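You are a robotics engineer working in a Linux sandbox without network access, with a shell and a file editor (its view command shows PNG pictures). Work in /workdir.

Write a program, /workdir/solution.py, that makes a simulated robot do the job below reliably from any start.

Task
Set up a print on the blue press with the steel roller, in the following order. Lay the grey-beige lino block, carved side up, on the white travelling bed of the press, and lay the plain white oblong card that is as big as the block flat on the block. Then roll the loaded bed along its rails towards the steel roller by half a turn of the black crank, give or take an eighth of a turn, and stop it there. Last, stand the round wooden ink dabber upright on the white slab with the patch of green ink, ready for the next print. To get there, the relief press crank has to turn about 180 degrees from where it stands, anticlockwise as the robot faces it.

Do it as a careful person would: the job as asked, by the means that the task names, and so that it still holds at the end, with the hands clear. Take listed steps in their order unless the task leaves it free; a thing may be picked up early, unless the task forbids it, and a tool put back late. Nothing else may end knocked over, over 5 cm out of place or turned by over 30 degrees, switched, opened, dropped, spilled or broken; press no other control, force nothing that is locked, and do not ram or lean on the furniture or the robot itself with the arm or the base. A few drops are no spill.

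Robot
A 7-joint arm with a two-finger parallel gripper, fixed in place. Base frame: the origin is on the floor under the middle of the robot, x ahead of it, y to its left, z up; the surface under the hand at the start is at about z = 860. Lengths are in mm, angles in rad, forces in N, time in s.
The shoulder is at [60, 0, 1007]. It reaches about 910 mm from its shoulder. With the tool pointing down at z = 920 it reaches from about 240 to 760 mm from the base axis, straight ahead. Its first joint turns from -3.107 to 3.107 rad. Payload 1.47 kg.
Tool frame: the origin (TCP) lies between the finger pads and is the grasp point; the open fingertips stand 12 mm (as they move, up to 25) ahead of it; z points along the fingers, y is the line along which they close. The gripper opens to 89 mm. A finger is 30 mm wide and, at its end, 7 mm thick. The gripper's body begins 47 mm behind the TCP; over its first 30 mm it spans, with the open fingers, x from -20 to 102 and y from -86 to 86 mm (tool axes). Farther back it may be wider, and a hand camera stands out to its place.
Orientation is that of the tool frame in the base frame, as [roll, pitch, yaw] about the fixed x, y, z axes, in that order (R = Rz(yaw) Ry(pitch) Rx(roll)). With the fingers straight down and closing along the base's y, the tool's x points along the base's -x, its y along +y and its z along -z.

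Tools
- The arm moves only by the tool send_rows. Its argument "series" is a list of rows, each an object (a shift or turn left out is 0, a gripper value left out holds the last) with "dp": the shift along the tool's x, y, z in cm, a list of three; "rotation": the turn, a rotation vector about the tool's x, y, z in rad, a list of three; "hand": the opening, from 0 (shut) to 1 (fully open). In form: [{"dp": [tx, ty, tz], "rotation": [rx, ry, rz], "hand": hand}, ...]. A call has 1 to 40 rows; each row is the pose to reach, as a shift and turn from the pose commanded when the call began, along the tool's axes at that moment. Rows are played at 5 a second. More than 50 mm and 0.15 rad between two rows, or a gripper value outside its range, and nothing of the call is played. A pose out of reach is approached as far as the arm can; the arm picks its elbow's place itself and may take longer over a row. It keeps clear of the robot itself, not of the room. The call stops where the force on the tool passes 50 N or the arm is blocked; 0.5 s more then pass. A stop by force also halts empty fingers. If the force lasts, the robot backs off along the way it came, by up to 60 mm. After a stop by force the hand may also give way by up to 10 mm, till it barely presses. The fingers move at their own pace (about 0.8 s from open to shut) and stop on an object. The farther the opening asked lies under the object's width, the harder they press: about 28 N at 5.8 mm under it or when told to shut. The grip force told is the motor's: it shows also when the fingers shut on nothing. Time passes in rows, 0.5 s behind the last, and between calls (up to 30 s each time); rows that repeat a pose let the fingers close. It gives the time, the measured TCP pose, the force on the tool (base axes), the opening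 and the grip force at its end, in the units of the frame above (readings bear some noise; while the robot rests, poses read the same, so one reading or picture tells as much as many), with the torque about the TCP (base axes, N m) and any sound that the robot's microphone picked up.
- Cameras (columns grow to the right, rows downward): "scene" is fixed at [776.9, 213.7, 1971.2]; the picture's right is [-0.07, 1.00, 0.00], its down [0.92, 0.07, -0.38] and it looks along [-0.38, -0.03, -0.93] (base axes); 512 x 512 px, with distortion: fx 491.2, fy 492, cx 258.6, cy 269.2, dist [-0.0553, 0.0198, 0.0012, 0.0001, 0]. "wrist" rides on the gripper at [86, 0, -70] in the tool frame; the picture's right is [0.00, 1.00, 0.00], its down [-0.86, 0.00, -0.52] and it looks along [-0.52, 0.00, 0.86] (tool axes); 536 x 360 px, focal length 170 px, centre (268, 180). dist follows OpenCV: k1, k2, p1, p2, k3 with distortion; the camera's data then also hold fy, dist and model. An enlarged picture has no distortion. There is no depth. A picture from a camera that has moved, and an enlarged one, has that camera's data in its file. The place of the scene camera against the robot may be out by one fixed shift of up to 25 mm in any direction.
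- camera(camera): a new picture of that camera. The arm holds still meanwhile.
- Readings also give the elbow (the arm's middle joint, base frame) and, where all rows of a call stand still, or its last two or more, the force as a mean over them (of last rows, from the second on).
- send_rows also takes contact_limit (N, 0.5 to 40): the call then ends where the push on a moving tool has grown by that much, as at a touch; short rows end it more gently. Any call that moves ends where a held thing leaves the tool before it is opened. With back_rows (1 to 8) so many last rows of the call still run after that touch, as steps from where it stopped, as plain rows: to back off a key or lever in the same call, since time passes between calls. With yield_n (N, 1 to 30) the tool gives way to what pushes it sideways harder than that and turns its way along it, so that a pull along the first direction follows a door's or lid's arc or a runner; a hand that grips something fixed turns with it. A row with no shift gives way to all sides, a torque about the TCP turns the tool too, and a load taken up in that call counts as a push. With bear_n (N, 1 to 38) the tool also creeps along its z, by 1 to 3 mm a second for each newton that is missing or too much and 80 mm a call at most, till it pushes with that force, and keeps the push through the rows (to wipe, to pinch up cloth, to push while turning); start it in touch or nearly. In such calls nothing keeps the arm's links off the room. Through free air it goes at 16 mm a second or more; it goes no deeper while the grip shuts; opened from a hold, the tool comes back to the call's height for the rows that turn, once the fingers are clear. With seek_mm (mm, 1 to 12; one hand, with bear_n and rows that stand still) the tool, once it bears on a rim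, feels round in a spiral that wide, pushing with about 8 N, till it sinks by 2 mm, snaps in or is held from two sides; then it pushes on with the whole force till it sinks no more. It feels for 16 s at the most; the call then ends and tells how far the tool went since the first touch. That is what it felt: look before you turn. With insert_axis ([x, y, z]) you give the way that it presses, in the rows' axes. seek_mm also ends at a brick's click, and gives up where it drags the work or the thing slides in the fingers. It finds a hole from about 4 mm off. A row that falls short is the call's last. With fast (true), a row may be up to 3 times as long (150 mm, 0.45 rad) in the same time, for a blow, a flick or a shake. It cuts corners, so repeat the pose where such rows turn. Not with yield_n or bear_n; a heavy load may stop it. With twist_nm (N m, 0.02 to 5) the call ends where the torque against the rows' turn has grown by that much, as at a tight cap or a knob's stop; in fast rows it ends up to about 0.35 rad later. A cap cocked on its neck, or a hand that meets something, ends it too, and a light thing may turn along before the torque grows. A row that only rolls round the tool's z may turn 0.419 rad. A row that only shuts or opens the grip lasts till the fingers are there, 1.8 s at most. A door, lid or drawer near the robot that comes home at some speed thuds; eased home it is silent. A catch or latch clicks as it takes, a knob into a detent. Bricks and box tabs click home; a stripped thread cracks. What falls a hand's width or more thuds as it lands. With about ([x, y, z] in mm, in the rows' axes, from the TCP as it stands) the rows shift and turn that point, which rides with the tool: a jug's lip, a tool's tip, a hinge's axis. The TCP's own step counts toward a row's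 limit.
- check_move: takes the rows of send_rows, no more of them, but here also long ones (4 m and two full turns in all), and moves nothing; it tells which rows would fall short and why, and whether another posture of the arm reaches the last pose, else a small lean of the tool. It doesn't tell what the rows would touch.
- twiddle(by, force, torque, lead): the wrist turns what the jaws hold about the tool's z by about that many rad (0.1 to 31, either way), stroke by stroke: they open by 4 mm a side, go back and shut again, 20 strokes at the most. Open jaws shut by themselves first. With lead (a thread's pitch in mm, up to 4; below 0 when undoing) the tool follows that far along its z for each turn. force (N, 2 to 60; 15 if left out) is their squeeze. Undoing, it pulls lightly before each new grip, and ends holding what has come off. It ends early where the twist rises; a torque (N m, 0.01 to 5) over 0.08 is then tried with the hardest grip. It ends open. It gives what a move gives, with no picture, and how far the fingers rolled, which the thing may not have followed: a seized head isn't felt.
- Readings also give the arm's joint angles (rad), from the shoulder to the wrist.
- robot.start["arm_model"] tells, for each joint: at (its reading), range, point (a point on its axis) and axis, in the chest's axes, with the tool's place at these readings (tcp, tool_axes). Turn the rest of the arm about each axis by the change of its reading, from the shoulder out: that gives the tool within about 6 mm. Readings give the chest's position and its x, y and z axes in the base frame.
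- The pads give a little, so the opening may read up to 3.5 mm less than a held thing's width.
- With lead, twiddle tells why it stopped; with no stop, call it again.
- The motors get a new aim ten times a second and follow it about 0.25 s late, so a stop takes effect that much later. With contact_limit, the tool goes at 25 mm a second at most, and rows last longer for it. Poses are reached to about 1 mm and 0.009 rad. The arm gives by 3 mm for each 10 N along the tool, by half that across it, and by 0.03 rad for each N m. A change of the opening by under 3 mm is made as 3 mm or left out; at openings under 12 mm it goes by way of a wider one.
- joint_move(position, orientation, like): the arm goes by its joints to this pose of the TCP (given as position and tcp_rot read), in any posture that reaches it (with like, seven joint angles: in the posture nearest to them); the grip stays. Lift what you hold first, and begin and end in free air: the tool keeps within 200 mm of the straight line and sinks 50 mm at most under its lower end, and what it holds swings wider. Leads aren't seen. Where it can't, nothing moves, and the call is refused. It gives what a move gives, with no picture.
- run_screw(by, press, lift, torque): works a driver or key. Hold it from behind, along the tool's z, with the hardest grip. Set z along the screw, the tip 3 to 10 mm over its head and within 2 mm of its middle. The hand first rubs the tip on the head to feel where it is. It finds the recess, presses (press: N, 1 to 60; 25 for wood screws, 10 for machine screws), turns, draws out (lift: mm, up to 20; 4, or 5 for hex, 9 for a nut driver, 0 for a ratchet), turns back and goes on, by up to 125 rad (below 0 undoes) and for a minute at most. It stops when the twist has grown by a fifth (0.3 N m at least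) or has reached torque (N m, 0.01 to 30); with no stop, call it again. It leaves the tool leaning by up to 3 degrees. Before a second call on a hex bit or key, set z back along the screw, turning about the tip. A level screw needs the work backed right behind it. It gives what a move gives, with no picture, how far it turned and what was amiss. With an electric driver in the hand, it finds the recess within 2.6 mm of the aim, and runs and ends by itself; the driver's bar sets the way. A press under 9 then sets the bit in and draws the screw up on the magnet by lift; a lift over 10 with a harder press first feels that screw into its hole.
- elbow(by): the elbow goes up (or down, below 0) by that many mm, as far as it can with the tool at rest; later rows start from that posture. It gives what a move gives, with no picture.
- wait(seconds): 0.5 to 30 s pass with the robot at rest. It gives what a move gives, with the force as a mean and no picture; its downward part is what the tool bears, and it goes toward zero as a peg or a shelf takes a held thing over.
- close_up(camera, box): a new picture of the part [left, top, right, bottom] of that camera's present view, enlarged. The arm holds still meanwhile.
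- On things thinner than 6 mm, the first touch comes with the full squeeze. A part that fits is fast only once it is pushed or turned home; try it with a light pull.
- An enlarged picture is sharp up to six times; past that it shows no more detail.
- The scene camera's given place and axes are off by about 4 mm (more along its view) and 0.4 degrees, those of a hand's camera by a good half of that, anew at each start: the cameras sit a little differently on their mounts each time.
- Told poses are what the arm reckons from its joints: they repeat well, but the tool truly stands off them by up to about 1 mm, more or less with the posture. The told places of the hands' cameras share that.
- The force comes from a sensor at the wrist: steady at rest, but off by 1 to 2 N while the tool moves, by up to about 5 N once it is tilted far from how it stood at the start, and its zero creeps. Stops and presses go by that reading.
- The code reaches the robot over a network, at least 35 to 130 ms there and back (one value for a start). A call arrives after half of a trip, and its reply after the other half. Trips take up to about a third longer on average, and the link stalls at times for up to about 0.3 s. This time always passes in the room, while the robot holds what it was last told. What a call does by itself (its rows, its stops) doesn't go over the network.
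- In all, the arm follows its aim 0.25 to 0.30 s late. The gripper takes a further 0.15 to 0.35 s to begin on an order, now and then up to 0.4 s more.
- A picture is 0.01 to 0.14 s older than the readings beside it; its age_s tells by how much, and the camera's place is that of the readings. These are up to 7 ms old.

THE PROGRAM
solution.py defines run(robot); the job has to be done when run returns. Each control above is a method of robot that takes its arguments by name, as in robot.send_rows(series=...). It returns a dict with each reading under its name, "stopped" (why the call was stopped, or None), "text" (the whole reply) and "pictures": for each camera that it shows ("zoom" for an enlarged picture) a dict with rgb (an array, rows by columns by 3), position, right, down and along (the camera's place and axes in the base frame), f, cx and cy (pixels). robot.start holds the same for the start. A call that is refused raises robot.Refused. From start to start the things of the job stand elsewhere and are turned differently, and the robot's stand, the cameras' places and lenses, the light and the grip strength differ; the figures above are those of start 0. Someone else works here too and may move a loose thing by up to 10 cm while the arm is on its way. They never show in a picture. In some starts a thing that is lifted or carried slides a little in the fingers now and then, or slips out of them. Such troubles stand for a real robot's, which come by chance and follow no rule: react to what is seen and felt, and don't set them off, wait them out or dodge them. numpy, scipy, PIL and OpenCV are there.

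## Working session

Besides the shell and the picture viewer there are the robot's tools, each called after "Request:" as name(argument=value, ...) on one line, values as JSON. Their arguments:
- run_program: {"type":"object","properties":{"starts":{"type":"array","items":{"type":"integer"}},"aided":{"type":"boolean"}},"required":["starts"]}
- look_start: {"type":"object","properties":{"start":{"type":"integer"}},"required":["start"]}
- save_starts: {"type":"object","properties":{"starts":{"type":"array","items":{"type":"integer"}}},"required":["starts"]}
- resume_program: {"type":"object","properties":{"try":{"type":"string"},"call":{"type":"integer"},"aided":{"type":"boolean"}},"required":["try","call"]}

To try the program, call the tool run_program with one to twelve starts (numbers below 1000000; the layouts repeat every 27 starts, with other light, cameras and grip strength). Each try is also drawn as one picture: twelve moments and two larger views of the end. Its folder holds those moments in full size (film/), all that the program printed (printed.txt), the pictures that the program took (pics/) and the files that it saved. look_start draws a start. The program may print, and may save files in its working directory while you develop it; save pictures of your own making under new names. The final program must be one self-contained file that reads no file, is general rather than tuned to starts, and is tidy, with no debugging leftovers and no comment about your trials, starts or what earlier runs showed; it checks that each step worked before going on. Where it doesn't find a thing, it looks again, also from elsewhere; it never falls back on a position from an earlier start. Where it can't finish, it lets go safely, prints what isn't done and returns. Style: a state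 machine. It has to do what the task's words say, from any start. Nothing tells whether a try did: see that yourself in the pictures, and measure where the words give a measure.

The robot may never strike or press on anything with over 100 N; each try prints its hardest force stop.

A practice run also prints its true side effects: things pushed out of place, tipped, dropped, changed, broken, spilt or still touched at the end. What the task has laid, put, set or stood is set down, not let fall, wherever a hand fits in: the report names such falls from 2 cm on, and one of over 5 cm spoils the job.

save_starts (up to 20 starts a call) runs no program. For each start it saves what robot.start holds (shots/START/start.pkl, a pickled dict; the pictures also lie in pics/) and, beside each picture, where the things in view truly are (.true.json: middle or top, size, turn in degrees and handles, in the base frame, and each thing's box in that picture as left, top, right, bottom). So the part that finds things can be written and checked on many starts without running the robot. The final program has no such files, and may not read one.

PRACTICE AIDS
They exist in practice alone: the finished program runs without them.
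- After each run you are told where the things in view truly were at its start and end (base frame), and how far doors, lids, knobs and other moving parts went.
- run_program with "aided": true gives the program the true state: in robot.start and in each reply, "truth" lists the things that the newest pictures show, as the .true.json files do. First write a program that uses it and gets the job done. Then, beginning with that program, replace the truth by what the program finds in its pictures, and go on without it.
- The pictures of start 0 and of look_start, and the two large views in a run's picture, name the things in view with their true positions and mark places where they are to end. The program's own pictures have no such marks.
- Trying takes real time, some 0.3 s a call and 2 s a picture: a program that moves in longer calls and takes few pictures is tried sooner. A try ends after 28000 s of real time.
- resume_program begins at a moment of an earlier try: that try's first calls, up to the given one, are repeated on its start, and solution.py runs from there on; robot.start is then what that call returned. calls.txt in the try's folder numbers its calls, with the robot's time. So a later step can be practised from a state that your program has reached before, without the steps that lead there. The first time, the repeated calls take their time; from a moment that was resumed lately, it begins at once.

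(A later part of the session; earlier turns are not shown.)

```bash
cd /workdir; ls; ls tmp | head -80; cat tmp/build.sh; wc -l src/*; ls runs | tail -20
```

```text
pics
runs
shots
solution.py
src
start0
tmp
a.png
base.py
build.sh
d_fit.py
data.py
dbg.py
e1.py
e2.py
e3.py
e4.py
ed.py
lay.py
m0.png
m1.png
m2.png
mc.py
mont.py
off.py
rep.sh
rows.pkl
s19.png
s4.png
sim.py
sim1.txt
sim2.txt
sim3.txt
sim4.txt
sim5.txt
sim6.txt
sol_022.py
src_v1
src_v2
src_v3
st.py
st2.py
t.py
t1.py
t2.py
t3.py
t4.py
t5.py
t6.py
t7.py
t8.py
tp.py
util.py
vis.py
vm.py
w0.png
z_cal.py
z_drop.py
z_probe.py
z_probe2.py
z_probe3.py
#!/bin/bash
# build.sh aided|aidedv
cd /workdir/src
cat a_head.py b_arm.py c_slide.py d_vision.py e_job.py f_look.py z_aided.py > ../solution.py
[ "$1" = v ] && sed -i 's/^VERBOSE=False/VERBOSE=True/' ../solution.py
python -c "exec(open('../solution.py').read())"
  260 src/a_head.py
  238 src/b_arm.py
  262 src/c_slide.py
  411 src/d_vision.py
  414 src/e_job.py
  137 src/f_look.py
    0 src/log.txt
   63 src/z_aided.py
 1785 total
030_start1122
030_start2001
030_start2003
030_start2005
030_start2007
030_start2009
030_start2011
030_start2013
030_start2015
030_start2017
030_start46
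030_start53
031_start2026
031_start2028
031_start2030
031_start2032
031_start2034
031_start2036
031_start2038
031_start2051
```

```bash
cd /workdir; cat src/a_head.py src/b_arm.py
```

```text
"""Sets up a print: block on the bed, card on the block, half a turn of the crank, dabber on the ink.

The block and the card are too wide and too thin to be picked off the bench, so each is slid part way
over the bench's front edge, pinched by its faces, and hinged down again where it belongs.

Everything is reckoned in the press's frame (mm, rad): the origin lies on the floor under the middle
of the roller, x runs along the rails to the right, y away from the robot and z up.
"""
from collections import Counter, namedtuple
from itertools import product

import cv2
import numpy as np
from scipy.interpolate import RegularGridInterpolator
from scipy.ndimage import gaussian_filter1d
from scipy.spatial.transform import Rotation

rad = np.radians
UP = np.array([0.0, 0.0, 1.0])
QUARTER = np.pi / 2

# The press and the things of the job.
BENCH_Z, BENCH_LEFT = 860.0, -360.0
BED_Z = 946.0
BED_HALF = np.array([120.0, 90.0])
BED_X = -163.0                # middle of the bed while the crank points up
BED_TRAVEL = 28.0             # mm for each rad of the crank
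CRANK_Z, CRANK_RADIUS = 980.0, 85.0
HANDLE_Y, HANDLE_RADIUS = (-175.0, -123.0), 12.0
SHEET_HALF = np.array([60.0, 45.0])
THICKNESS = {"block": 6.0, "card": 0.7}
SLAB_HALF, SLAB_THICKNESS = np.array([65.0, 60.0]), 8.0
DABBER_RADIUS, DABBER_HEIGHT = 22.0, 95.0

# The hand.
FULL_GAP = 89.0
CAMERA = np.array([86.0, 0.0, -70.0])
SIGHT = np.array([-0.225, 0.0, 0.974])       # a line of sight from the camera that clears the fingers well
CHAMFER = rad(33)             # of a fingertip's back
WRIST_LENGTH = 247.0
TRAVEL_Z = 1140.0             # the arm changes its posture at this height

Way = namedtuple("Way", "p R gap")      # a pose of the tool and the opening of the fingers


class Trouble(Exception):
    """A step went amiss; the job looks again and goes on."""


class GiveUp(Exception):
    """The job can't be finished."""


# ---------------------------------------------------------------- geometry

def heading(angle):
    """Level unit vector(s) at that angle from the x axis."""
    angle = np.asarray(angle, float)
    return np.stack([np.cos(angle), np.sin(angle), np.zeros_like(angle)], -1)


def yawed(angle):
    """Rotation matrix (or matrices) about the vertical."""
    x = heading(angle)
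    return np.stack([x, np.cross(UP, x), np.broadcast_to(UP, x.shape)], -1)


def wrap(angle, period=2 * np.pi):
    return (angle + period / 2) % period - period / 2


def apart(a, b):
    """The level distance between two places."""
    return np.hypot(a[0] - b[0], a[1] - b[1])


def at_height(point, z):
    return np.array([point[0], point[1], z], float)


def leaning(course, lean):
    """The turn that swings fingers which point down towards `course`."""
    return Rotation.from_rotvec(lean * heading(course - QUARTER)).as_matrix()


def upright(yaw, lean=0.0):
    """Fingers down and side by side; the camera faces `yaw` and the fingers lean that way."""
    return leaning(yaw, lean) @ yawed(yaw) @ np.diag([1.0, -1.0, -1.0])


def flatwise(yaw, dip, camera_side):
    """One finger over the other, pointing along `yaw` and `dip` below level; camera left (1) or right (-1)."""
    z = np.array([np.cos(dip), 0.0, -np.sin(dip)])
    x = np.array([0.0, camera_side, 0.0])
    return yawed(yaw) @ np.column_stack([x, np.cross(z, x), z])


def shifted(way, by):
    return way._replace(p=way.p + by)


def subdivide(paths, step, turn):
    """Cuts paths of equally many ways into short steps: positions, orientations and gaps, each [path, step]."""
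    p, R, gap = (np.array([[way[k] for way in path] for path in paths], float) for k in range(3))
    out = [(p[:, 0], R[:, 0], gap[:, 0])]
    for i in range(p.shape[1] - 1):
        shift = p[:, i + 1] - p[:, i]
        twist = Rotation.from_matrix(R[:, i].transpose(0, 2, 1) @ R[:, i + 1]).as_rotvec()
        need = max(np.linalg.norm(shift, axis=1).max() / step, np.linalg.norm(twist, axis=1).max() / turn)
        count = max(1, int(np.ceil(need)))
        for t in np.arange(1, count + 1) / count:
            out.append((p[:, i] + t * shift, R[:, i] @ Rotation.from_rotvec(t * twist).as_matrix(),
                        gap[:, i] + t * (gap[:, i + 1] - gap[:, i])))
    return tuple(np.stack(column, 1) for column in zip(*out))


def placed(points, p, R):
    """Points given in the tool's frame [..., n, 3], with the tool at the poses p, R."""
    return points @ np.swapaxes(R, -1, -2) + p[..., None, :]


def outline(pose, half, z):
    """Corners (the first four) and further rim points of rectangles at pose[..., (x, y, yaw)]."""
    rim = np.array([(1, 1), (-1, 1), (-1, -1), (1, -1), (1, 0), (-1, 0),
                    (0.33, 1), (-0.33, 1), (0.33, -1), (-0.33, -1)]) * half
    pose = np.asarray(pose, float)
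    middle = np.concatenate([pose[..., :2], np.full(pose.shape[:-1] + (1,), z)], -1)
    return placed(np.pad(rim, ((0, 0), (0, 1))), middle, yawed(pose[..., 2]))


def handle_point(angle, y):
    """Axis of the crank's handle; the angle runs anticlockwise from the top, as the robot faces it."""
    angle, y = np.broadcast_arrays(angle, y)
    return np.stack([-CRANK_RADIUS * np.sin(angle), y, CRANK_Z + CRANK_RADIUS * np.cos(angle)], -1)


def shortfall(value, wanted, least=0.0):
    """A cost: 0 from `wanted` up, 1 at `least`, and endless below that."""
    return np.where(value < least, np.inf, (np.maximum(wanted - value, 0) / (wanted - least)) ** 2)


# ---------------------------------------------------------------- shapes of the hand and the room

def knuckle_angle(gap):
    return np.arcsin((gap / 2 - 9) / 55)


def tip_length(gap):
    """How far the fingertips stand ahead of the TCP."""
    return 55 * np.cos(knuckle_angle(gap)) - 29.9


def hand_spheres(gap):
    """Centres [..., n, 3] and radii of spheres that fill the hand, bar the very fingertips."""
    gap = np.asarray(gap, float)
    tip, swing = tip_length(gap), knuckle_angle(gap) + rad(27)
    spheres = [(0, 0, -150, 42), (0, 0, -195, 42), (0, 0, -240, 48),
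               (-42, 0, -101, 24), (55, 0, -100, 22), (86, 0, -78, 27)]
    for side in (-1, 1):
        spheres += [(0, side * 27, -72, 27), (0, side * 18, -110, 36),
                    (0, side * (23 + 55 * np.sin(swing)), 55 * np.cos(swing) - 97, 14)]
        spheres += [(x, side * (gap / 2 + 5), tip - back, 9) for x in (-8, 8) for back in (22, 38)]
    centres = np.stack([np.stack(np.broadcast_arrays(x, y, z, gap)[:3], -1) for x, y, z, _ in spheres], -2)
    return centres, np.array([sphere[3] for sphere in spheres], float)


def fingertips(gap):
    """Points that fill the last centimetres of both fingers."""
    return np.array([(x, side * (gap / 2 + part * np.interp(back, (0, 10), (6, 13))), tip_length(gap) - back)
                     for x in np.linspace(-16, 16, 17) for side in (-1, 1)
                     for part in np.linspace(0, 1, 4) for back in np.arange(0, 16, 1.0)])


def pushing_offset(R, gap, ahead, height):
    """From the spot on the ground under the edge that the fingers push along `ahead`, to the TCP.

    The fingers just touch the ground, and the pushed edge reaches up to `height`."""
    points = fingertips(gap) @ R.T
    ground = points[:, 2].min()
    low = points[points[:, 2] <= ground + height]
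    front = low[low @ ahead > (low @ ahead).max() - 0.5]
    return -at_height(front.mean(0), ground)


def box(xs, ys, zs):
    """An upright box as (middle, half sizes, yaw)."""
    ends = np.array([xs, ys, zs], float)
    return ends.mean(1), np.abs(ends[:, 1] - ends[:, 0]) / 2, 0.0


def standing(pose, half, z, height):
    """The box round a thing that rests at the height z; it reaches well down into what bears the thing."""
    return at_height(pose, z + height / 2 - 50), np.array([*half, height / 2 + 50]), pose[2]


def bench(edge):
    """The bench, whose front is at y = `edge`."""
    return box((BENCH_LEFT, 2000), (edge, 190), (0, BENCH_Z))


def crank_boxes(angle):
    x, _, z = handle_point(angle, 0.0)
    reach = HANDLE_RADIUS + 2
    return [box((x - reach, x + reach), (HANDLE_Y[0] - 2, -112), (z - reach, z + reach)),
            box((min(x, 0) - 12, max(x, 0) + 12), (-126, -112), (min(z, CRANK_Z) - 12, max(z, CRANK_Z) + 12))]


def furniture(edge):
    """The press without its crank, and what stands round it."""
    return [box((BENCH_LEFT, 2000), (edge - 30, 190), (0, BENCH_Z - 55)),   # drawers and their handles
            box((-2000, 2000), (158, 600), (0, 1040)),                      # upstand
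            box((-2000, 2000), (175, 600), (0, 2500)),                      # wall
            box((-2000, 2000), (20, 600), (1310, 2500)),                    # shelf
            box((-2000, -385), (-170, 600), (0, 1100)),                     # drying rack
            box((-2000, -370), (80, 600), (0, 1500)),
            box((440, 2000), (-215, 600), (0, 1150)),                       # things farther along the bench
            box((450, 2000), (edge, 600), (0, BENCH_Z + 20)),
            box((-292, 297), (-118, 118), (0, BENCH_Z + 13)),               # foot of the press
            box((-285, 290), (-91, 91), (0, BED_Z)),                        # rails and bed
            box((-30, 30), (-100, 100), (0, 1012)),                         # roller
            box((-50, 50), (-114, -92), (0, 1054)),                         # side frames
            box((-50, 50), (92, 114), (0, 1054))]


def clearance(boxes, points):
    """Distance from each point to the nearest box; below 0 inside one."""
    x, y, z = np.moveaxis(np.asarray(points, np.float32), -1, 0).copy()
    best = np.full(x.shape, 1000, np.float32)
    for middle, half, yaw in boxes:
        (mx, my, mz), (hx, hy, hz) = middle.tolist(), half.tolist()
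        a, b = x - mx, y - my
        if yaw:
            cos, sin = float(np.cos(yaw)), float(np.sin(yaw))
            a, b = cos * a + sin * b, cos * b - sin * a
        a, b, c = np.abs(a) - hx, np.abs(b) - hy, np.abs(z - mz) - hz
        outside = np.sqrt(np.maximum(a, 0) ** 2 + np.maximum(b, 0) ** 2 + np.maximum(c, 0) ** 2)
        best = np.minimum(best, outside + np.minimum(np.maximum(np.maximum(a, b), c), 0))
    return best


def hand_room(boxes, p, R, gap):
    """The distance of the hand, at each of the poses, from the nearest box."""
    centres, radii = hand_spheres(gap)
    return (clearance(boxes, placed(centres, p, R)) - radii).min(-1)


def hand_cost(boxes, p, R, gap, least=2.0):
    """The cost of the hand's nearness to the boxes along the poses [..., step]; endless where it would meet one."""
    centres, radii = hand_spheres(gap)
    points = placed(centres, p, R).astype(np.float32)
    return sum(shortfall((clearance([one], points) - radii).min((-1, -2)), 18.0, least) for one in boxes)


def rod_distance(points, a, b):
    """Distance of points [..., n, 3] from the segment a to b."""
    a, span = a[..., None, :], (b - a)[..., None, :]
    t = np.clip(((points - a) * span).sum(-1) / (span * span).sum(-1), 0, 1)
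    return np.linalg.norm(points - a - t[..., None] * span, axis=-1)


# ---------------------------------------------------------------- the arm

class Kinematics:
    """The arm's model, for many postures at once; `origin` and `axes` place the working frame in the base frame."""

    def __init__(self, start, origin, axes):
        model = start["arm_model"]
        chest = axes.T @ np.array(start["chest axes"]).T
        offset = axes.T @ (np.array(start["chest position"]) - origin)
        self.at = np.array(model["at"])
        self.low, self.high = np.array(model["range"]).T
        self.points = np.array(model["point"]) @ chest.T + offset
        self.axes = np.array(model["axis"]) @ chest.T
        self.axes /= np.linalg.norm(self.axes, axis=1, keepdims=True)
        self.tcp = chest @ model["tcp"] + offset
        self.tool = chest @ np.array(model["tool_axes"]).T
        self.shoulder = self.points[0]
        self.forward = np.arctan2(chest[1, 0], chest[0, 0])
        self.pole = axes.T @ (np.array([-108.0, 163.0, 0.0]) - origin)      # it carries the scene camera

    def chain(self, q):
        """For postures q[n, 7]: a point on each joint's axis, the axes, and the tool's pose."""
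        R, t = np.tile(np.eye(3), (len(q), 1, 1)), np.zeros((len(q), 3))
        points, axes = [], []
        for j in range(7):
            points.append(R @ self.points[j] + t)
            axes.append(R @ self.axes[j])
            R = R @ Rotation.from_rotvec(np.outer(q[:, j] - self.at[j], self.axes[j])).as_matrix()
            t = points[j] - R @ self.points[j]
        return np.stack(points, 1), np.stack(axes, 1), R @ self.tcp + t, R @ self.tool

    def solve(self, q, p, R, rounds):
        """Takes the postures to the poses by the least change; gives them and what they miss by (mm)."""
        lever = 300.0
        for remaining in range(rounds, -1, -1):
            points, axes, tcp, tool = self.chain(q)
            miss = np.hstack([(p - tcp) / lever, Rotation.from_matrix(R @ tool.transpose(0, 2, 1)).as_rotvec()])
            if not remaining:
                return q, np.linalg.norm(miss, axis=1) * lever
            Jt = np.concatenate([np.cross(axes, tcp[:, None] - points) / lever, axes], 2)
            dq = (Jt @ np.linalg.solve(Jt.transpose(0, 2, 1) @ Jt + 2e-3 * np.eye(6), miss[..., None]))[..., 0]
            q = np.clip(q + dq / np.maximum(1, 2 * np.abs(dq).max(1, keepdims=True)), self.low, self.high)

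    def guesses(self, p, R):
        """Elbow-up postures [pose, guess, 7] from which to solve for the poses."""
        reach = p - WRIST_LENGTH * R[:, :, 2] - self.shoulder
        bearing = wrap(np.arctan2(reach[:, 1], reach[:, 0]) - self.forward)
        shapes = np.array([(-swivel, 0.1, swivel, 1.2, 0.0, 1.2, roll)
                           for swivel in (-0.6, 0.0, 0.6) for roll in (-1.8, 1.8)])
        return shapes + bearing[:, None, None] * np.eye(7)[0]

    def room_to_move(self, boxes, q):
        """How far the links stay from the boxes, and the wrist and hand from the rest of the robot."""
        points, axes, tcp, tool = self.chain(q)
        upper, elbow, wrist = points[:, 2], points[:, 3], points[:, 4]
        links = np.stack([wrist - back * axes[:, 4] for back in (0, 90, 180, 270)] + [elbow, upper], 1)
        centres, radii = hand_spheres(FULL_GAP / 2)
        hand = np.concatenate([placed(centres, tcp, tool), wrist[:, None]], 1)
        radii = np.append(radii, 50)
        foot, mast = at_height(self.shoulder, 0), at_height(self.pole, 2000)
        return np.min([clearance(boxes, links).min(1) - 60,
                       (rod_distance(hand, foot, self.shoulder) - radii).min(1) - 70,
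                       (rod_distance(hand, self.shoulder, upper) - radii).min(1) - 55,
                       (rod_distance(hand, self.pole, mast) - radii).min(1) - 30,
                       rod_distance(links, self.pole, mast).min(1) - 90], 0)

    def follow(self, boxes, q, p, R):
        """The cost of following the poses p, R [n, step] from the postures q; endless where it fails."""
        worst, margin, room, jerk = np.zeros(len(q)), np.full(len(q), np.inf), np.full(len(q), np.inf), 0.0
        for i in range(p.shape[1]):
            before = q
            q, miss = self.solve(q, p[:, i], R[:, i], 3)
            worst = np.maximum(worst, miss)
            jerk = np.maximum(jerk, np.abs(q - before).max(1))
            margin = np.minimum(margin, np.minimum(q - self.low, self.high - q).min(1))
            room = np.minimum(room, self.room_to_move(boxes, q))
        return (shortfall(-worst, -0.2, -1.5) + 2 * shortfall(margin, 0.5, 0.05) + 3 * shortfall(room, 50)
                + shortfall(-jerk, -0.3, -0.8))

    def swings_are_clear(self, boxes, q_from, q_to):
        """Whether the joints can go straight between the postures [n, 7], without straying or coming too near."""
        q = np.linspace(*np.broadcast_arrays(q_from, q_to), 24)
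        _, _, tcp, tool = self.chain(q.reshape(-1, 7))
        room = np.minimum(self.room_to_move(boxes, q.reshape(-1, 7)), hand_room(boxes, tcp, tool, FULL_GAP) - 15)
        room, tcp = room.reshape(len(q), -1), tcp.reshape(len(q), -1, 3).swapaxes(0, 1)
        stray = rod_distance(tcp, tcp[:, 0], tcp[:, -1] + 1e-3).max(1)
        sink = np.minimum(tcp[:, 0, 2], tcp[:, -1, 2]) - tcp[..., 2].min(1)
        return (room.min(0) > np.minimum(np.minimum(room[0], room[-1]) - 5, 0)) & (stray < 170) & (sink < 40)


class Arm:
    """Moves the robot, in the working frame."""

    def __init__(self, robot):
        self.robot, self.reply, self.gap = robot, robot.start, FULL_GAP
        self.camera_error = np.zeros(6)        # the shift and turn of the hand's camera from its told place
        self.set_frame(np.zeros(3), np.eye(3))

    def set_frame(self, origin, axes):
        self.origin, self.axes = origin, axes
        self.model = Kinematics(self.robot.start, origin, axes)

    def move_frame(self, pose):
        self.set_frame(self.origin + self.axes @ at_height(pose, 0), self.axes @ yawed(pose[2]))

    @property
    def here(self):
        R = Rotation.from_euler("xyz", self.reply["tcp_rot"]).as_matrix()
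        return Way(self.axes.T @ (np.array(self.reply["position"]) - self.origin), self.axes.T @ R, self.gap)

    @property
    def posture(self):
        return np.array(self.reply["joint angles"])

    @property
    def holding(self):
        return self.gap == 0 and self.reply["finger_gap"] > 0.3

    def overhead(self, way):
        """The pose from which `way` is approached: high, nearly upright, in front of the shelf, well in reach."""
        axis, excess = np.cross(UP, way.R[:, 2]), max(np.arccos(np.clip(-way.R[2, 2], -1, 1)) - rad(25), 0.0)
        R = Rotation.from_rotvec(excess * axis / max(np.linalg.norm(axis), 1e-6)).as_matrix() @ way.R
        p = np.array([way.p[0], np.clip(way.p[1], -340.0, -190.0), np.clip(way.p[2], TRAVEL_Z, TRAVEL_Z + 100)])
        reach = p - WRIST_LENGTH * R[:, 2] - self.model.shoulder
        beyond = np.hypot(*reach[:2]) / np.sqrt(630.0 ** 2 - reach[2] ** 2)
        return Way(p - at_height(reach, 0) * max(1 - 1 / beyond, 0), R, way.gap)

    def rows(self, ways):
        p0, R0, _ = self.here
        return [{"dp": (R0.T @ (p - p0) / 10).tolist(),
                 "rotation": Rotation.from_matrix(R0.T @ R).as_rotvec().tolist(),
                 "hand": float(np.clip(gap / FULL_GAP, 0, 1))} for p, R, gap in ways]

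    def try_move(self, ways, step=30.0, turn=0.12, slack=8.0, **options):
        """Goes through the ways. Gives None on arrival, else why it stopped."""
        steps = [Way(*way) for way in zip(*(part[0, 1:] for part in subdivide([[self.here, *ways]], step, turn)))]
        while steps:
            batch, steps = steps[:38], steps[38:]
            self.reply = self.robot.send_rows(series=self.rows(batch + batch[-1:] * 2), **options)
            self.gap = batch[-1].gap
            if self.reply["stopped"]:
                if batch[0].gap != batch[-1].gap:
                    self.gap = self.reply["finger_gap"]
                return self.reply["stopped"]
            if "out of reach" in self.reply["text"] or np.linalg.norm(self.here.p - batch[-1].p) > slack:
                return "the arm fell short"
        return None

    def move(self, ways, **options):
        stopped = self.try_move(ways, **options)
        if stopped:
            raise Trouble(stopped)

    def grip(self, gap):
        self.reply = self.robot.send_rows(series=[{"hand": gap / FULL_GAP}] * 3)
        self.gap = gap

    def feel_down(self, expected, beyond, force):
        """Sinks until it touches, at most `beyond` under the expected height of the TCP; tells whether it did."""
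        while True:
            start = self.here
            stopped = self.try_move([start._replace(p=at_height(start.p, expected - beyond))],
                                    step=2.0, contact_limit=force)
            if stopped and "changed" not in stopped:
                raise Trouble(stopped)
            z = self.here.p[2]
            if not stopped or z < expected + 2.5 or z > start.p[2] - 1.5:      # an early touch is felt twice
                return bool(stopped)

    def scrape(self, ways, free_force):
        """Goes along the ways bearing lightly on the surface; `free_force` is the reading in free air."""
        press = {"bear_n": float(max(1.0, free_force + 2.5)), "insert_axis": (-self.here.R[2]).tolist()}
        self.move([self.here], **press)
        level = (self.here.p - ways[0].p)[2] * UP
        self.move([shifted(way, level) for way in ways[1:]], step=8.0, turn=0.08, **press)

    def swing(self, way, posture):
        """Goes to the pose by the joints; tells whether it got there."""
        try:
            self.reply = self.robot.joint_move(
                position=(self.axes @ way.p + self.origin).tolist(),
                orientation=Rotation.from_matrix(self.axes @ way.R).as_euler("xyz").tolist(), like=posture.tolist())
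        except self.robot.Refused:
            return False
        if self.reply["stopped"]:
            raise Trouble(self.reply["stopped"])
        return np.linalg.norm(self.here.p - way.p) < 10

    def swing_round(self, boxes, way, posture):
        """Like swing, but by way of a further posture where the direct way isn't free."""
        model = self.model
        if model.swings_are_clear(boxes, self.posture[None], posture)[0] and self.swing(way, posture):
            return True
        scatter = np.random.default_rng(0).normal(size=(300, 7)) * (0.5, 0.5, 0.3, 0.5, 0.5, 0.5, 0.6)
        vias = np.clip((self.posture + posture) / 2 + scatter, model.low + 0.2, model.high - 0.2)
        room = model.room_to_move(boxes, vias)
        clear = model.swings_are_clear(boxes, self.posture, vias) & model.swings_are_clear(boxes, vias, posture)
        _, _, tcp, tool = model.chain(vias)
        clear &= (room > 20) & (hand_room(boxes, tcp, tool, FULL_GAP) > 50) & (tcp[:, 1] < -150)
        for k in sorted(np.flatnonzero(clear), key=lambda k: np.abs(scatter[k]).sum() - min(room[k], 100) / 40)[:3]:
            if self.swing(Way(tcp[k], tool[k], self.gap), vias[k]):
                return model.swings_are_clear(boxes, self.posture[None], posture)[0] and self.swing(way, posture)
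        return False

    def rank(self, boxes, paths, costs, most=60):
        """How the arm can follow the paths from overhead and back, best first: (cost, index, first posture)."""
        paths = [[self.overhead(path[0]), *path, self.overhead(path[-1])] for path in paths]
        p, R, gap = subdivide(paths, 20.0, 0.2)
        costs = np.asarray(costs, float) + 2 * hand_cost(boxes, p, R, gap)
        free = [i for i in np.argsort(costs)[:most] if np.isfinite(costs[i])]
        if not free:
            return []
        p, R, _ = subdivide([paths[i] for i in free], 45.0, 0.25)
        guesses = self.model.guesses(p[:, 0], R[:, 0])
        owner = np.repeat(np.arange(len(free)), guesses.shape[1])
        q, miss = self.model.solve(guesses.reshape(-1, 7), p[owner, 0], R[owner, 0], 30)
        q, owner = q[miss < 1], owner[miss < 1]
        if not len(q):
            return []
        index = np.array(free)[owner]
        total = (costs[index] + self.model.follow(boxes, q, p[owner], R[owner])
                 + 0.05 * np.abs(q - self.posture).sum(1) + 0.15 * np.abs(q[:, [2, 4]]).sum(1) + (q[:, 5] < 0))
        return [(total[k], index[k], q[k]) for k in np.argsort(total) if np.isfinite(total[k])]

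    def approach(self, boxes, paths, costs):
        """Goes to the start of the best path that the arm can follow. Gives its index, or None."""
        for _, index, posture in self.rank(boxes, paths, costs)[:8]:
            path, above = paths[index], self.overhead(paths[index][0])
            if not self.swing_round(boxes, above, posture):
                continue
            p, R, _ = subdivide([[above, *path]], 45.0, 0.25)
            if (np.isfinite(self.model.follow(boxes, self.posture[None], p, R)[0])
                    and "every row is in reach" in self.robot.check_move(series=self.rows(path))["text"]):
                self.move(path[:1])
                return index
        return None
```

```bash
cd /workdir; cat src/c_slide.py
```

```text
# ---------------------------------------------------------------- sliding and pinching the flat things
# A sheet (the block or the card) has the pose (x, y, yaw of its long side). A push is (side, bend, length):
# both fingers bear on one edge and drive the sheet along yaw + side * 90 degrees, on an arc of that curvature.

PUSH_BEND = (1 / 150, 1 / 100)           # the tightest arcs for a push on a short and on a long edge
PUSH_LEVER = (3000.0, 2600.0)            # on an arc the fingers bear off the middle by this times the bend
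RUN_UP = 9.0                             # the fingers come down this far behind the edge
INSET = 15.0                             # the sheet's middle stays this far within the bench's edge
PINCH_DIP, LAY_DIP = rad(40), rad(42)
PINCH_DEPTH, PINCH_CREEP = 33.0, 5.0     # the sheet ends this much less deep in the fingers as they shut
FEEL_SHORT = 28.0                        # the support is felt for this much short, in case the sheet has slid


def slid(pose, side, bend, length):
    """Where a push takes the sheet."""
    turn = bend * length
    chord = length * np.sinc(turn / (2 * np.pi))
    course = pose[..., 2] + side * QUARTER + turn / 2
    return np.stack([pose[..., 0] + chord * np.cos(course), pose[..., 1] + chord * np.sin(course),
                     pose[..., 2] + turn], -1)


def length_to(pose, side, bend, y):
    """How long a push must be to bring the sheet's middle forward to y; NaN where it never does."""
    course = pose[..., 2] + side * QUARTER
    with np.errstate(invalid="ignore"):
        arrival = -np.arccos(np.cos(course) - bend * (y - pose[..., 1]))
        return (wrap(arrival - course) * np.sign(bend)) / np.abs(bend)


class Stance:
    """A way to hold the hand for a push along x: its orientation, its opening, and how little it is liked."""

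    def __init__(self, R, gap, cost):
        self.R, self.gap, self.cost = R, gap, cost
        self.offset = {name: pushing_offset(R, gap, heading(0.0), thickness)
                       for name, thickness in THICKNESS.items()}
        self.toes = np.array([(x, side * (gap / 2 + out), tip_length(gap) - back)
                              for x in (-16, 16) for side in (-1, 1) for out, back in ((6, 0), (13, 10))])

    def poses(self, name, track, side, bend):
        """The tool's poses [..., step] as it pushes a sheet along `track` with its fingertips on the bench."""
        side, bend = np.asarray(side)[..., None], np.asarray(bend)[..., None]
        contact = np.stack(np.broadcast_arrays(-SHEET_HALF[side % 2], -np.take(PUSH_LEVER, side % 2) * bend, 0), -1)
        frames = yawed(track[..., 2] + side * QUARTER)
        p = track * (1, 1, 0) + BENCH_Z * UP + (frames @ (contact + self.offset[name])[..., None])[..., 0]
        return p, frames @ self.R


# The hand stands upright or leans over the sheet, with the fingers side by side or, for narrow places, shut.
STANCES = sorted([Stance(R, 36.0, 0.5 * lean) for lean in rad([0, 20, 35, 48])
                  for R in (upright(0.0, -lean), upright(np.pi, lean))]
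                 + [Stance(flatwise(0.0, QUARTER, side), 0.0, 0.8) for side in (1, -1)],
                 key=lambda stance: stance.cost)


def push_track(pose, side, bend, length, count):
    """Poses [..., count + 1] along pushes, the first of them a run-up behind the sheet."""
    side, bend, length = (np.asarray(value)[..., None] for value in (side, bend, length))
    along = np.concatenate([np.full(length.shape, -RUN_UP), length * np.linspace(0, 1, count)], -1)
    return slid(pose[..., None, :], side, np.where(along < 0, 0, bend), along)


class Pinch:
    """A hold on a sheet's near long edge, and the poses that hinge it up or down about its far edge."""

    def __init__(self, name, camera_side, offset, depth):
        self.thickness, self.camera_side, self.offset, self.depth = THICKNESS[name], camera_side, offset, depth

    @staticmethod
    def at_edge(pose, edge, camera_side):
        """For sheets over the bench's edge: the hand's course, its offset to the left, and the depth it gets."""
        skew = wrap(pose[..., 2], np.pi)
        least = 12.0 if camera_side < 0 else -25.0      # on the right, the camera must miss the press's side frame
        offset = np.clip(25 * skew / rad(15), least, 25.0)
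        overhang = (SHEET_HALF[1] - (pose[..., 1] - edge) / np.cos(skew)
                    + offset * np.tan(skew) - 16 * np.abs(np.tan(skew)))
        return skew + QUARTER, offset, np.minimum((overhang - 3) / np.cos(PINCH_DIP), PINCH_DEPTH)

    @staticmethod
    def is_possible(pose, edge, camera_side, spare=0.0):
        """Whether enough of the sheet stands over the edge; `spare` (0 to 1) leaves room for a push's error."""
        course, _, depth = Pinch.at_edge(pose, edge, camera_side)
        return ((depth >= 27 + 4 * spare) & (pose[..., 1] - edge >= 2 + 11 * spare)
                & (np.abs(course - QUARTER) <= rad(61 - 7 * spare)))

    def hinged(self, middle, course, dip, slope, gap):
        """The lower finger bears the near edge of a sheet that rises by `slope` from where it lay at `middle`."""
        ahead, left = heading(course), heading(course + QUARTER)
        edge = (middle + SHEET_HALF[1] * ahead + self.offset * left
                - 2 * SHEET_HALF[1] * (np.cos(slope) * ahead - np.sin(slope) * UP))
        along, across = np.cos(dip) * ahead - np.sin(dip) * UP, np.sin(dip) * ahead + np.cos(dip) * UP
        return Way(edge + (self.depth - tip_length(gap)) * along + gap / 2 * across,
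                   flatwise(course, dip, self.camera_side), gap)

    def held(self, middle, course, dip):
        """The shut hand holds the sheet with its far edge where it would be if it lay at `middle`."""
        return self.hinged(middle, course, dip, dip, self.thickness)._replace(gap=0.0)

    def rim(self):
        """Points round the held sheet, in the tool's frame."""
        tcp, R, _ = self.held(np.zeros(3), QUARTER, 0.0)
        return (outline((0, 0, 0), SHEET_HALF, 0.0) - tcp) @ R

    def pick_up(self, middle, course):
        """The ways down in front of the bench, and those that get under the sheet and hinge it up."""
        wide = (self.thickness + 9 + self.depth * np.sin(PINCH_DIP)) / np.cos(PINCH_DIP)
        narrow, ahead = self.thickness + 14, heading(course)
        under = self.hinged(middle, course, PINCH_DIP, 0.0, wide)
        before = shifted(under, -40 * ahead - 4 * UP)
        top = PINCH_DIP - 7 / (2 * SHEET_HALF[1])
        lift = [self.hinged(middle, course, PINCH_DIP, t * top, np.interp(t, (0.15, 1), (wide, narrow)))
                for t in np.linspace(0, 1, 7)]
        raised = shifted(self.held(middle, course, PINCH_DIP), 2 * ahead + 4 * UP)._replace(gap=narrow)
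        return [shifted(before, 100 * UP), before], [shifted(under, -4 * UP), *lift, raised]

    def let_down(self, middle, course):
        """From where the far edge touches: the ways that open, lower the near edge and draw out."""
        gap, back = 36.0, -heading(course)
        first = LAY_DIP - (gap - self.thickness) / (4 * SHEET_HALF[1])
        last = np.arcsin((2 + 7 * np.cos(LAY_DIP) + self.depth * np.sin(LAY_DIP)) / (2 * SHEET_HALF[1]))
        ways = [self.hinged(middle, course, LAY_DIP, slope, gap) for slope in np.linspace(first, last, 4)]
        return ways + [shifted(ways[-1], out * back + up * UP) for out, up in ((32, 0), (40, 25), (55, 45))]


class Transfer:
    """The ways that take a sheet from `pose` at the bench's edge to `end`, where the hand's course is `end_course`.

    It is carried along the lane y = `lane`, with its far edge at the height z and tilted by `dip`."""

    def __init__(self, name, pose, edge, end, end_course, camera_side, lane, z, dip):
        course, offset, depth = Pinch.at_edge(pose, edge, camera_side)
        middle, high = at_height(pose, BENCH_Z), BED_Z + 32
        self.pinch = pinch = Pinch(name, camera_side, offset, depth)
        self.down, self.lift = pinch.pick_up(middle, course)
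        pinch.depth -= PINCH_CREEP
        self.carry = [pinch.held(middle + 22 * heading(course) + 18 * UP, course, PINCH_DIP),
                      pinch.held(np.array([pose[0], lane, z]), course, dip),
                      pinch.held(np.array([end[0], lane, z]), end_course, dip),
                      pinch.held(np.array([end[0], lane, high]), end_course, dip),
                      pinch.held(at_height(end, high) - FEEL_SHORT * heading(end_course), end_course, LAY_DIP)]
        self.path = self.down + self.lift + self.carry + pinch.let_down(end, end_course)

    def sheet_room(self, boxes):
        """How near the carried sheet comes to the boxes."""
        p, R, _ = subdivide([self.carry], 15.0, 0.1)
        return clearance(boxes, placed(self.pinch.rim(), p, R)).min()


class EdgeChart:
    """How awkward it is for the arm to take a sheet to the bed from each place and skew at the bench's edge."""

    def __init__(self, arm, boxes, edge, end):
        xs, skews = np.arange(-300.0, 340.0, 30.0), rad(np.arange(-54, 55, 18))
        paths = [Transfer("block", np.array([x, edge + INSET, skew]), edge, end, QUARTER, side,
                          -250.0, BENCH_Z + 22, rad(55)).path for side, x, skew in product((1, -1), xs, skews)]
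        costs = np.full(len(paths), np.inf)
        for cost, index, _ in arm.rank(boxes, paths, np.zeros(len(paths)), most=None)[::-1]:
            costs[index] = cost
        costs = np.minimum(0.6 * (costs - min(costs.min(), 100)), 25.0)
        self.tables = {side: RegularGridInterpolator((xs, skews), table, bounds_error=False, fill_value=np.inf)
                       for side, table in zip((1, -1), costs.reshape(2, len(xs), len(skews)))}
        self.failures = []           # poses from which the arm found no way after all

    def cost(self, pose, camera_side):
        place = np.column_stack([pose[:, 0], wrap(pose[:, 2], np.pi)])
        cost = self.tables[camera_side](place) + 0.5 * (place[:, 1] / rad(40)) ** 2
        for x, _, yaw in self.failures:
            cost += 25 * np.exp(-(((place - (x, wrap(yaw, np.pi))) / (35, rad(15))) ** 2).sum(1))
        return cost


class SlidePlanner:
    """Finds up to three pushes that leave a sheet over the bench's edge where the hand can pinch it."""

    def __init__(self, name, fixed, loose, edge, chart):
        self.name, self.edge, self.chart = name, edge, chart
        self.fixed, self.loose, self.boxes = fixed, loose, fixed + loose + [bench(edge)]

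    def pinch_cost(self, pose, mind_the_hand):
        """How awkward the pinch is at the poses [n, 3]; endless where there is none."""
        best = np.full(len(pose), np.inf)
        for camera_side in (1, -1):
            fit = Pinch.is_possible(pose, self.edge, camera_side, spare=1.0)
            cost = self.chart.cost(pose[fit], camera_side)
            if mind_the_hand:
                course, offset, _ = Pinch.at_edge(pose[fit], self.edge, camera_side)
                way = Pinch(self.name, camera_side, 0.0, PINCH_DEPTH).held(BENCH_Z * UP, 0.0, PINCH_DIP)
                p = pose[fit] * (1, 1, 0) + yawed(course) @ way.p + offset[:, None] * heading(course + QUARTER)
                cost += hand_cost(self.boxes, p[:, None], (yawed(course) @ way.R)[:, None], 20.0, 4.0)
            best[fit] = np.minimum(best[fit], cost)
        return best

    def stance_cost(self, stance, track, side, bend):
        """The cost of the pushes in that stance; endless where the hand would meet something."""
        p, R = stance.poses(self.name, track, side, bend)
        toes = placed(stance.toes, p + UP, R)
        cost = (stance.cost + hand_cost(self.boxes, p, R, stance.gap, 3.0)
                + shortfall(clearance(self.fixed + self.loose, toes).min((-1, -2)), 10.0, 3.0))
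        within = (toes[..., ::2, 1] - self.edge).reshape(toes.shape[:-2] + (2, 2)).max(-2)
        climbs = ((within[..., 0, :] < 3) & (within.max(-2) > -3)).any(-1)
        off_bench = (within[..., 0, :].max(-1) < 3) | (toes[..., 0].min((-1, -2)) < BENCH_LEFT + 5)
        return np.where(climbs | off_bench, np.inf, cost)

    def push_cost(self, pose, push):
        """The cost of the pushes [n, 3] from the poses; endless where the sheet or the hand would meet something."""
        side, bend, length = push[:, 0].astype(int), push[:, 1], push[:, 2]
        track = push_track(pose, side, bend, length, 7)
        rim, cost = outline(track[:, 1:], SHEET_HALF, BENCH_Z - 25), np.zeros(len(push))
        for boxes, weight, wanted, least in ((self.loose, 3, 14.0, -3.0), (self.fixed, 2, 6.0, -7.0)):
            room = clearance(boxes, rim).min(2)
            on_the_way = room[:, 1:].min(1) - np.minimum(room[:, 0], 0)      # an overlap at the start may be left
            cost += weight * shortfall(np.minimum(on_the_way, room[:, -1]), wanted, least)
        inset = np.minimum(track[:, 1:, 1] - self.edge, track[:, 1:, 0] - BENCH_LEFT - 30)
        cost[inset.min(1) < np.minimum(inset[:, 0], INSET) - 2] = np.inf
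        hand = np.full(len(push), np.inf)
        for stance in STANCES:
            open_ = np.isfinite(cost) & (hand > stance.cost + 0.4)
            hand[open_] = np.minimum(
                hand[open_], self.stance_cost(stance, track[open_][:, [0, 2, 4, 7]], side[open_], bend[open_]))
        return cost + hand

    def options(self, pose, lengths):
        """All pushes from the poses [n, 3], to the edge or by the given lengths: (from which pose, push, end)."""
        kinds = np.array([(side, PUSH_BEND[side % 2] * part) for side in range(4) for part in (-1, -0.5, 1e-4, 0.5, 1)])
        parent, kind = (grid.ravel() for grid in np.indices((len(pose), len(kinds))))
        side, bend = kinds[kind].T
        reach = length_to(pose[parent], side, bend, self.edge + INSET)
        length = np.concatenate([reach] + [np.full(len(parent), value) for value in lengths])
        parent, side, bend = (np.tile(column, len(lengths) + 1) for column in (parent, side, bend))
        keep = (length > 1) & (length < 260) & (np.abs(bend * length) < rad(100))
        parent, push = parent[keep], np.column_stack([side, bend, length])[keep]
        return parent, push, slid(pose[parent], *push.T)

    def plan(self, start):
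        """First pushes of the best plans, best first; failing those, pushes that bring the sheet into the open."""
        pose, spent, first, found = start[None], np.zeros(1), None, []
        for depth in range(3):
            parent, push, end = self.options(pose, np.arange(20, 230, 20) if depth < 2 else ())
            cost = spent[parent] + 1 + push[:, 2] / 250 + 0.4 * np.abs(push[:, 1] * push[:, 2])
            opening = push if first is None else first[parent]
            total = cost + self.pinch_cost(end, mind_the_hand=False)
            order = np.argsort(total)[:min(2500, np.isfinite(total).sum())]
            total = (cost[order] + self.push_cost(pose[parent[order]], push[order])
                     + self.pinch_cost(end[order], mind_the_hand=True))
            found += [(total[k], tuple(opening[order[k]])) for k in np.flatnonzero(np.isfinite(total))]
            if depth == 2 or min(found, default=(np.inf,))[0] < depth + 2.9:
                break
            order = np.argsort(cost)
            order = order[(end[order, 1] > self.edge + 5) & (end[order, 1] < -160)]
            if depth:
                cell = np.round(end[order] / (15, 15, rad(10))).astype(int) % (1000, 1000, 18)
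                order = order[np.sort(np.unique(cell, axis=0, return_index=True)[1])][:5000]
            cost = cost[order] + self.push_cost(pose[parent[order]], push[order])
            free = np.isfinite(cost)
            pose, spent, first = end[order[free]], cost[free], opening[order[free]]
            if not depth:
                gain = abs(start[1] - self.edge - 90) - np.abs(pose[:, 1] - self.edge - 90)
                found += [(100 + spent[k] - gain[k] / 30, tuple(first[k])) for k in np.flatnonzero(gain > 8)]
        return [(int(side), bend, length) for side, bend, length in dict.fromkeys(push for _, push in sorted(found))]
```

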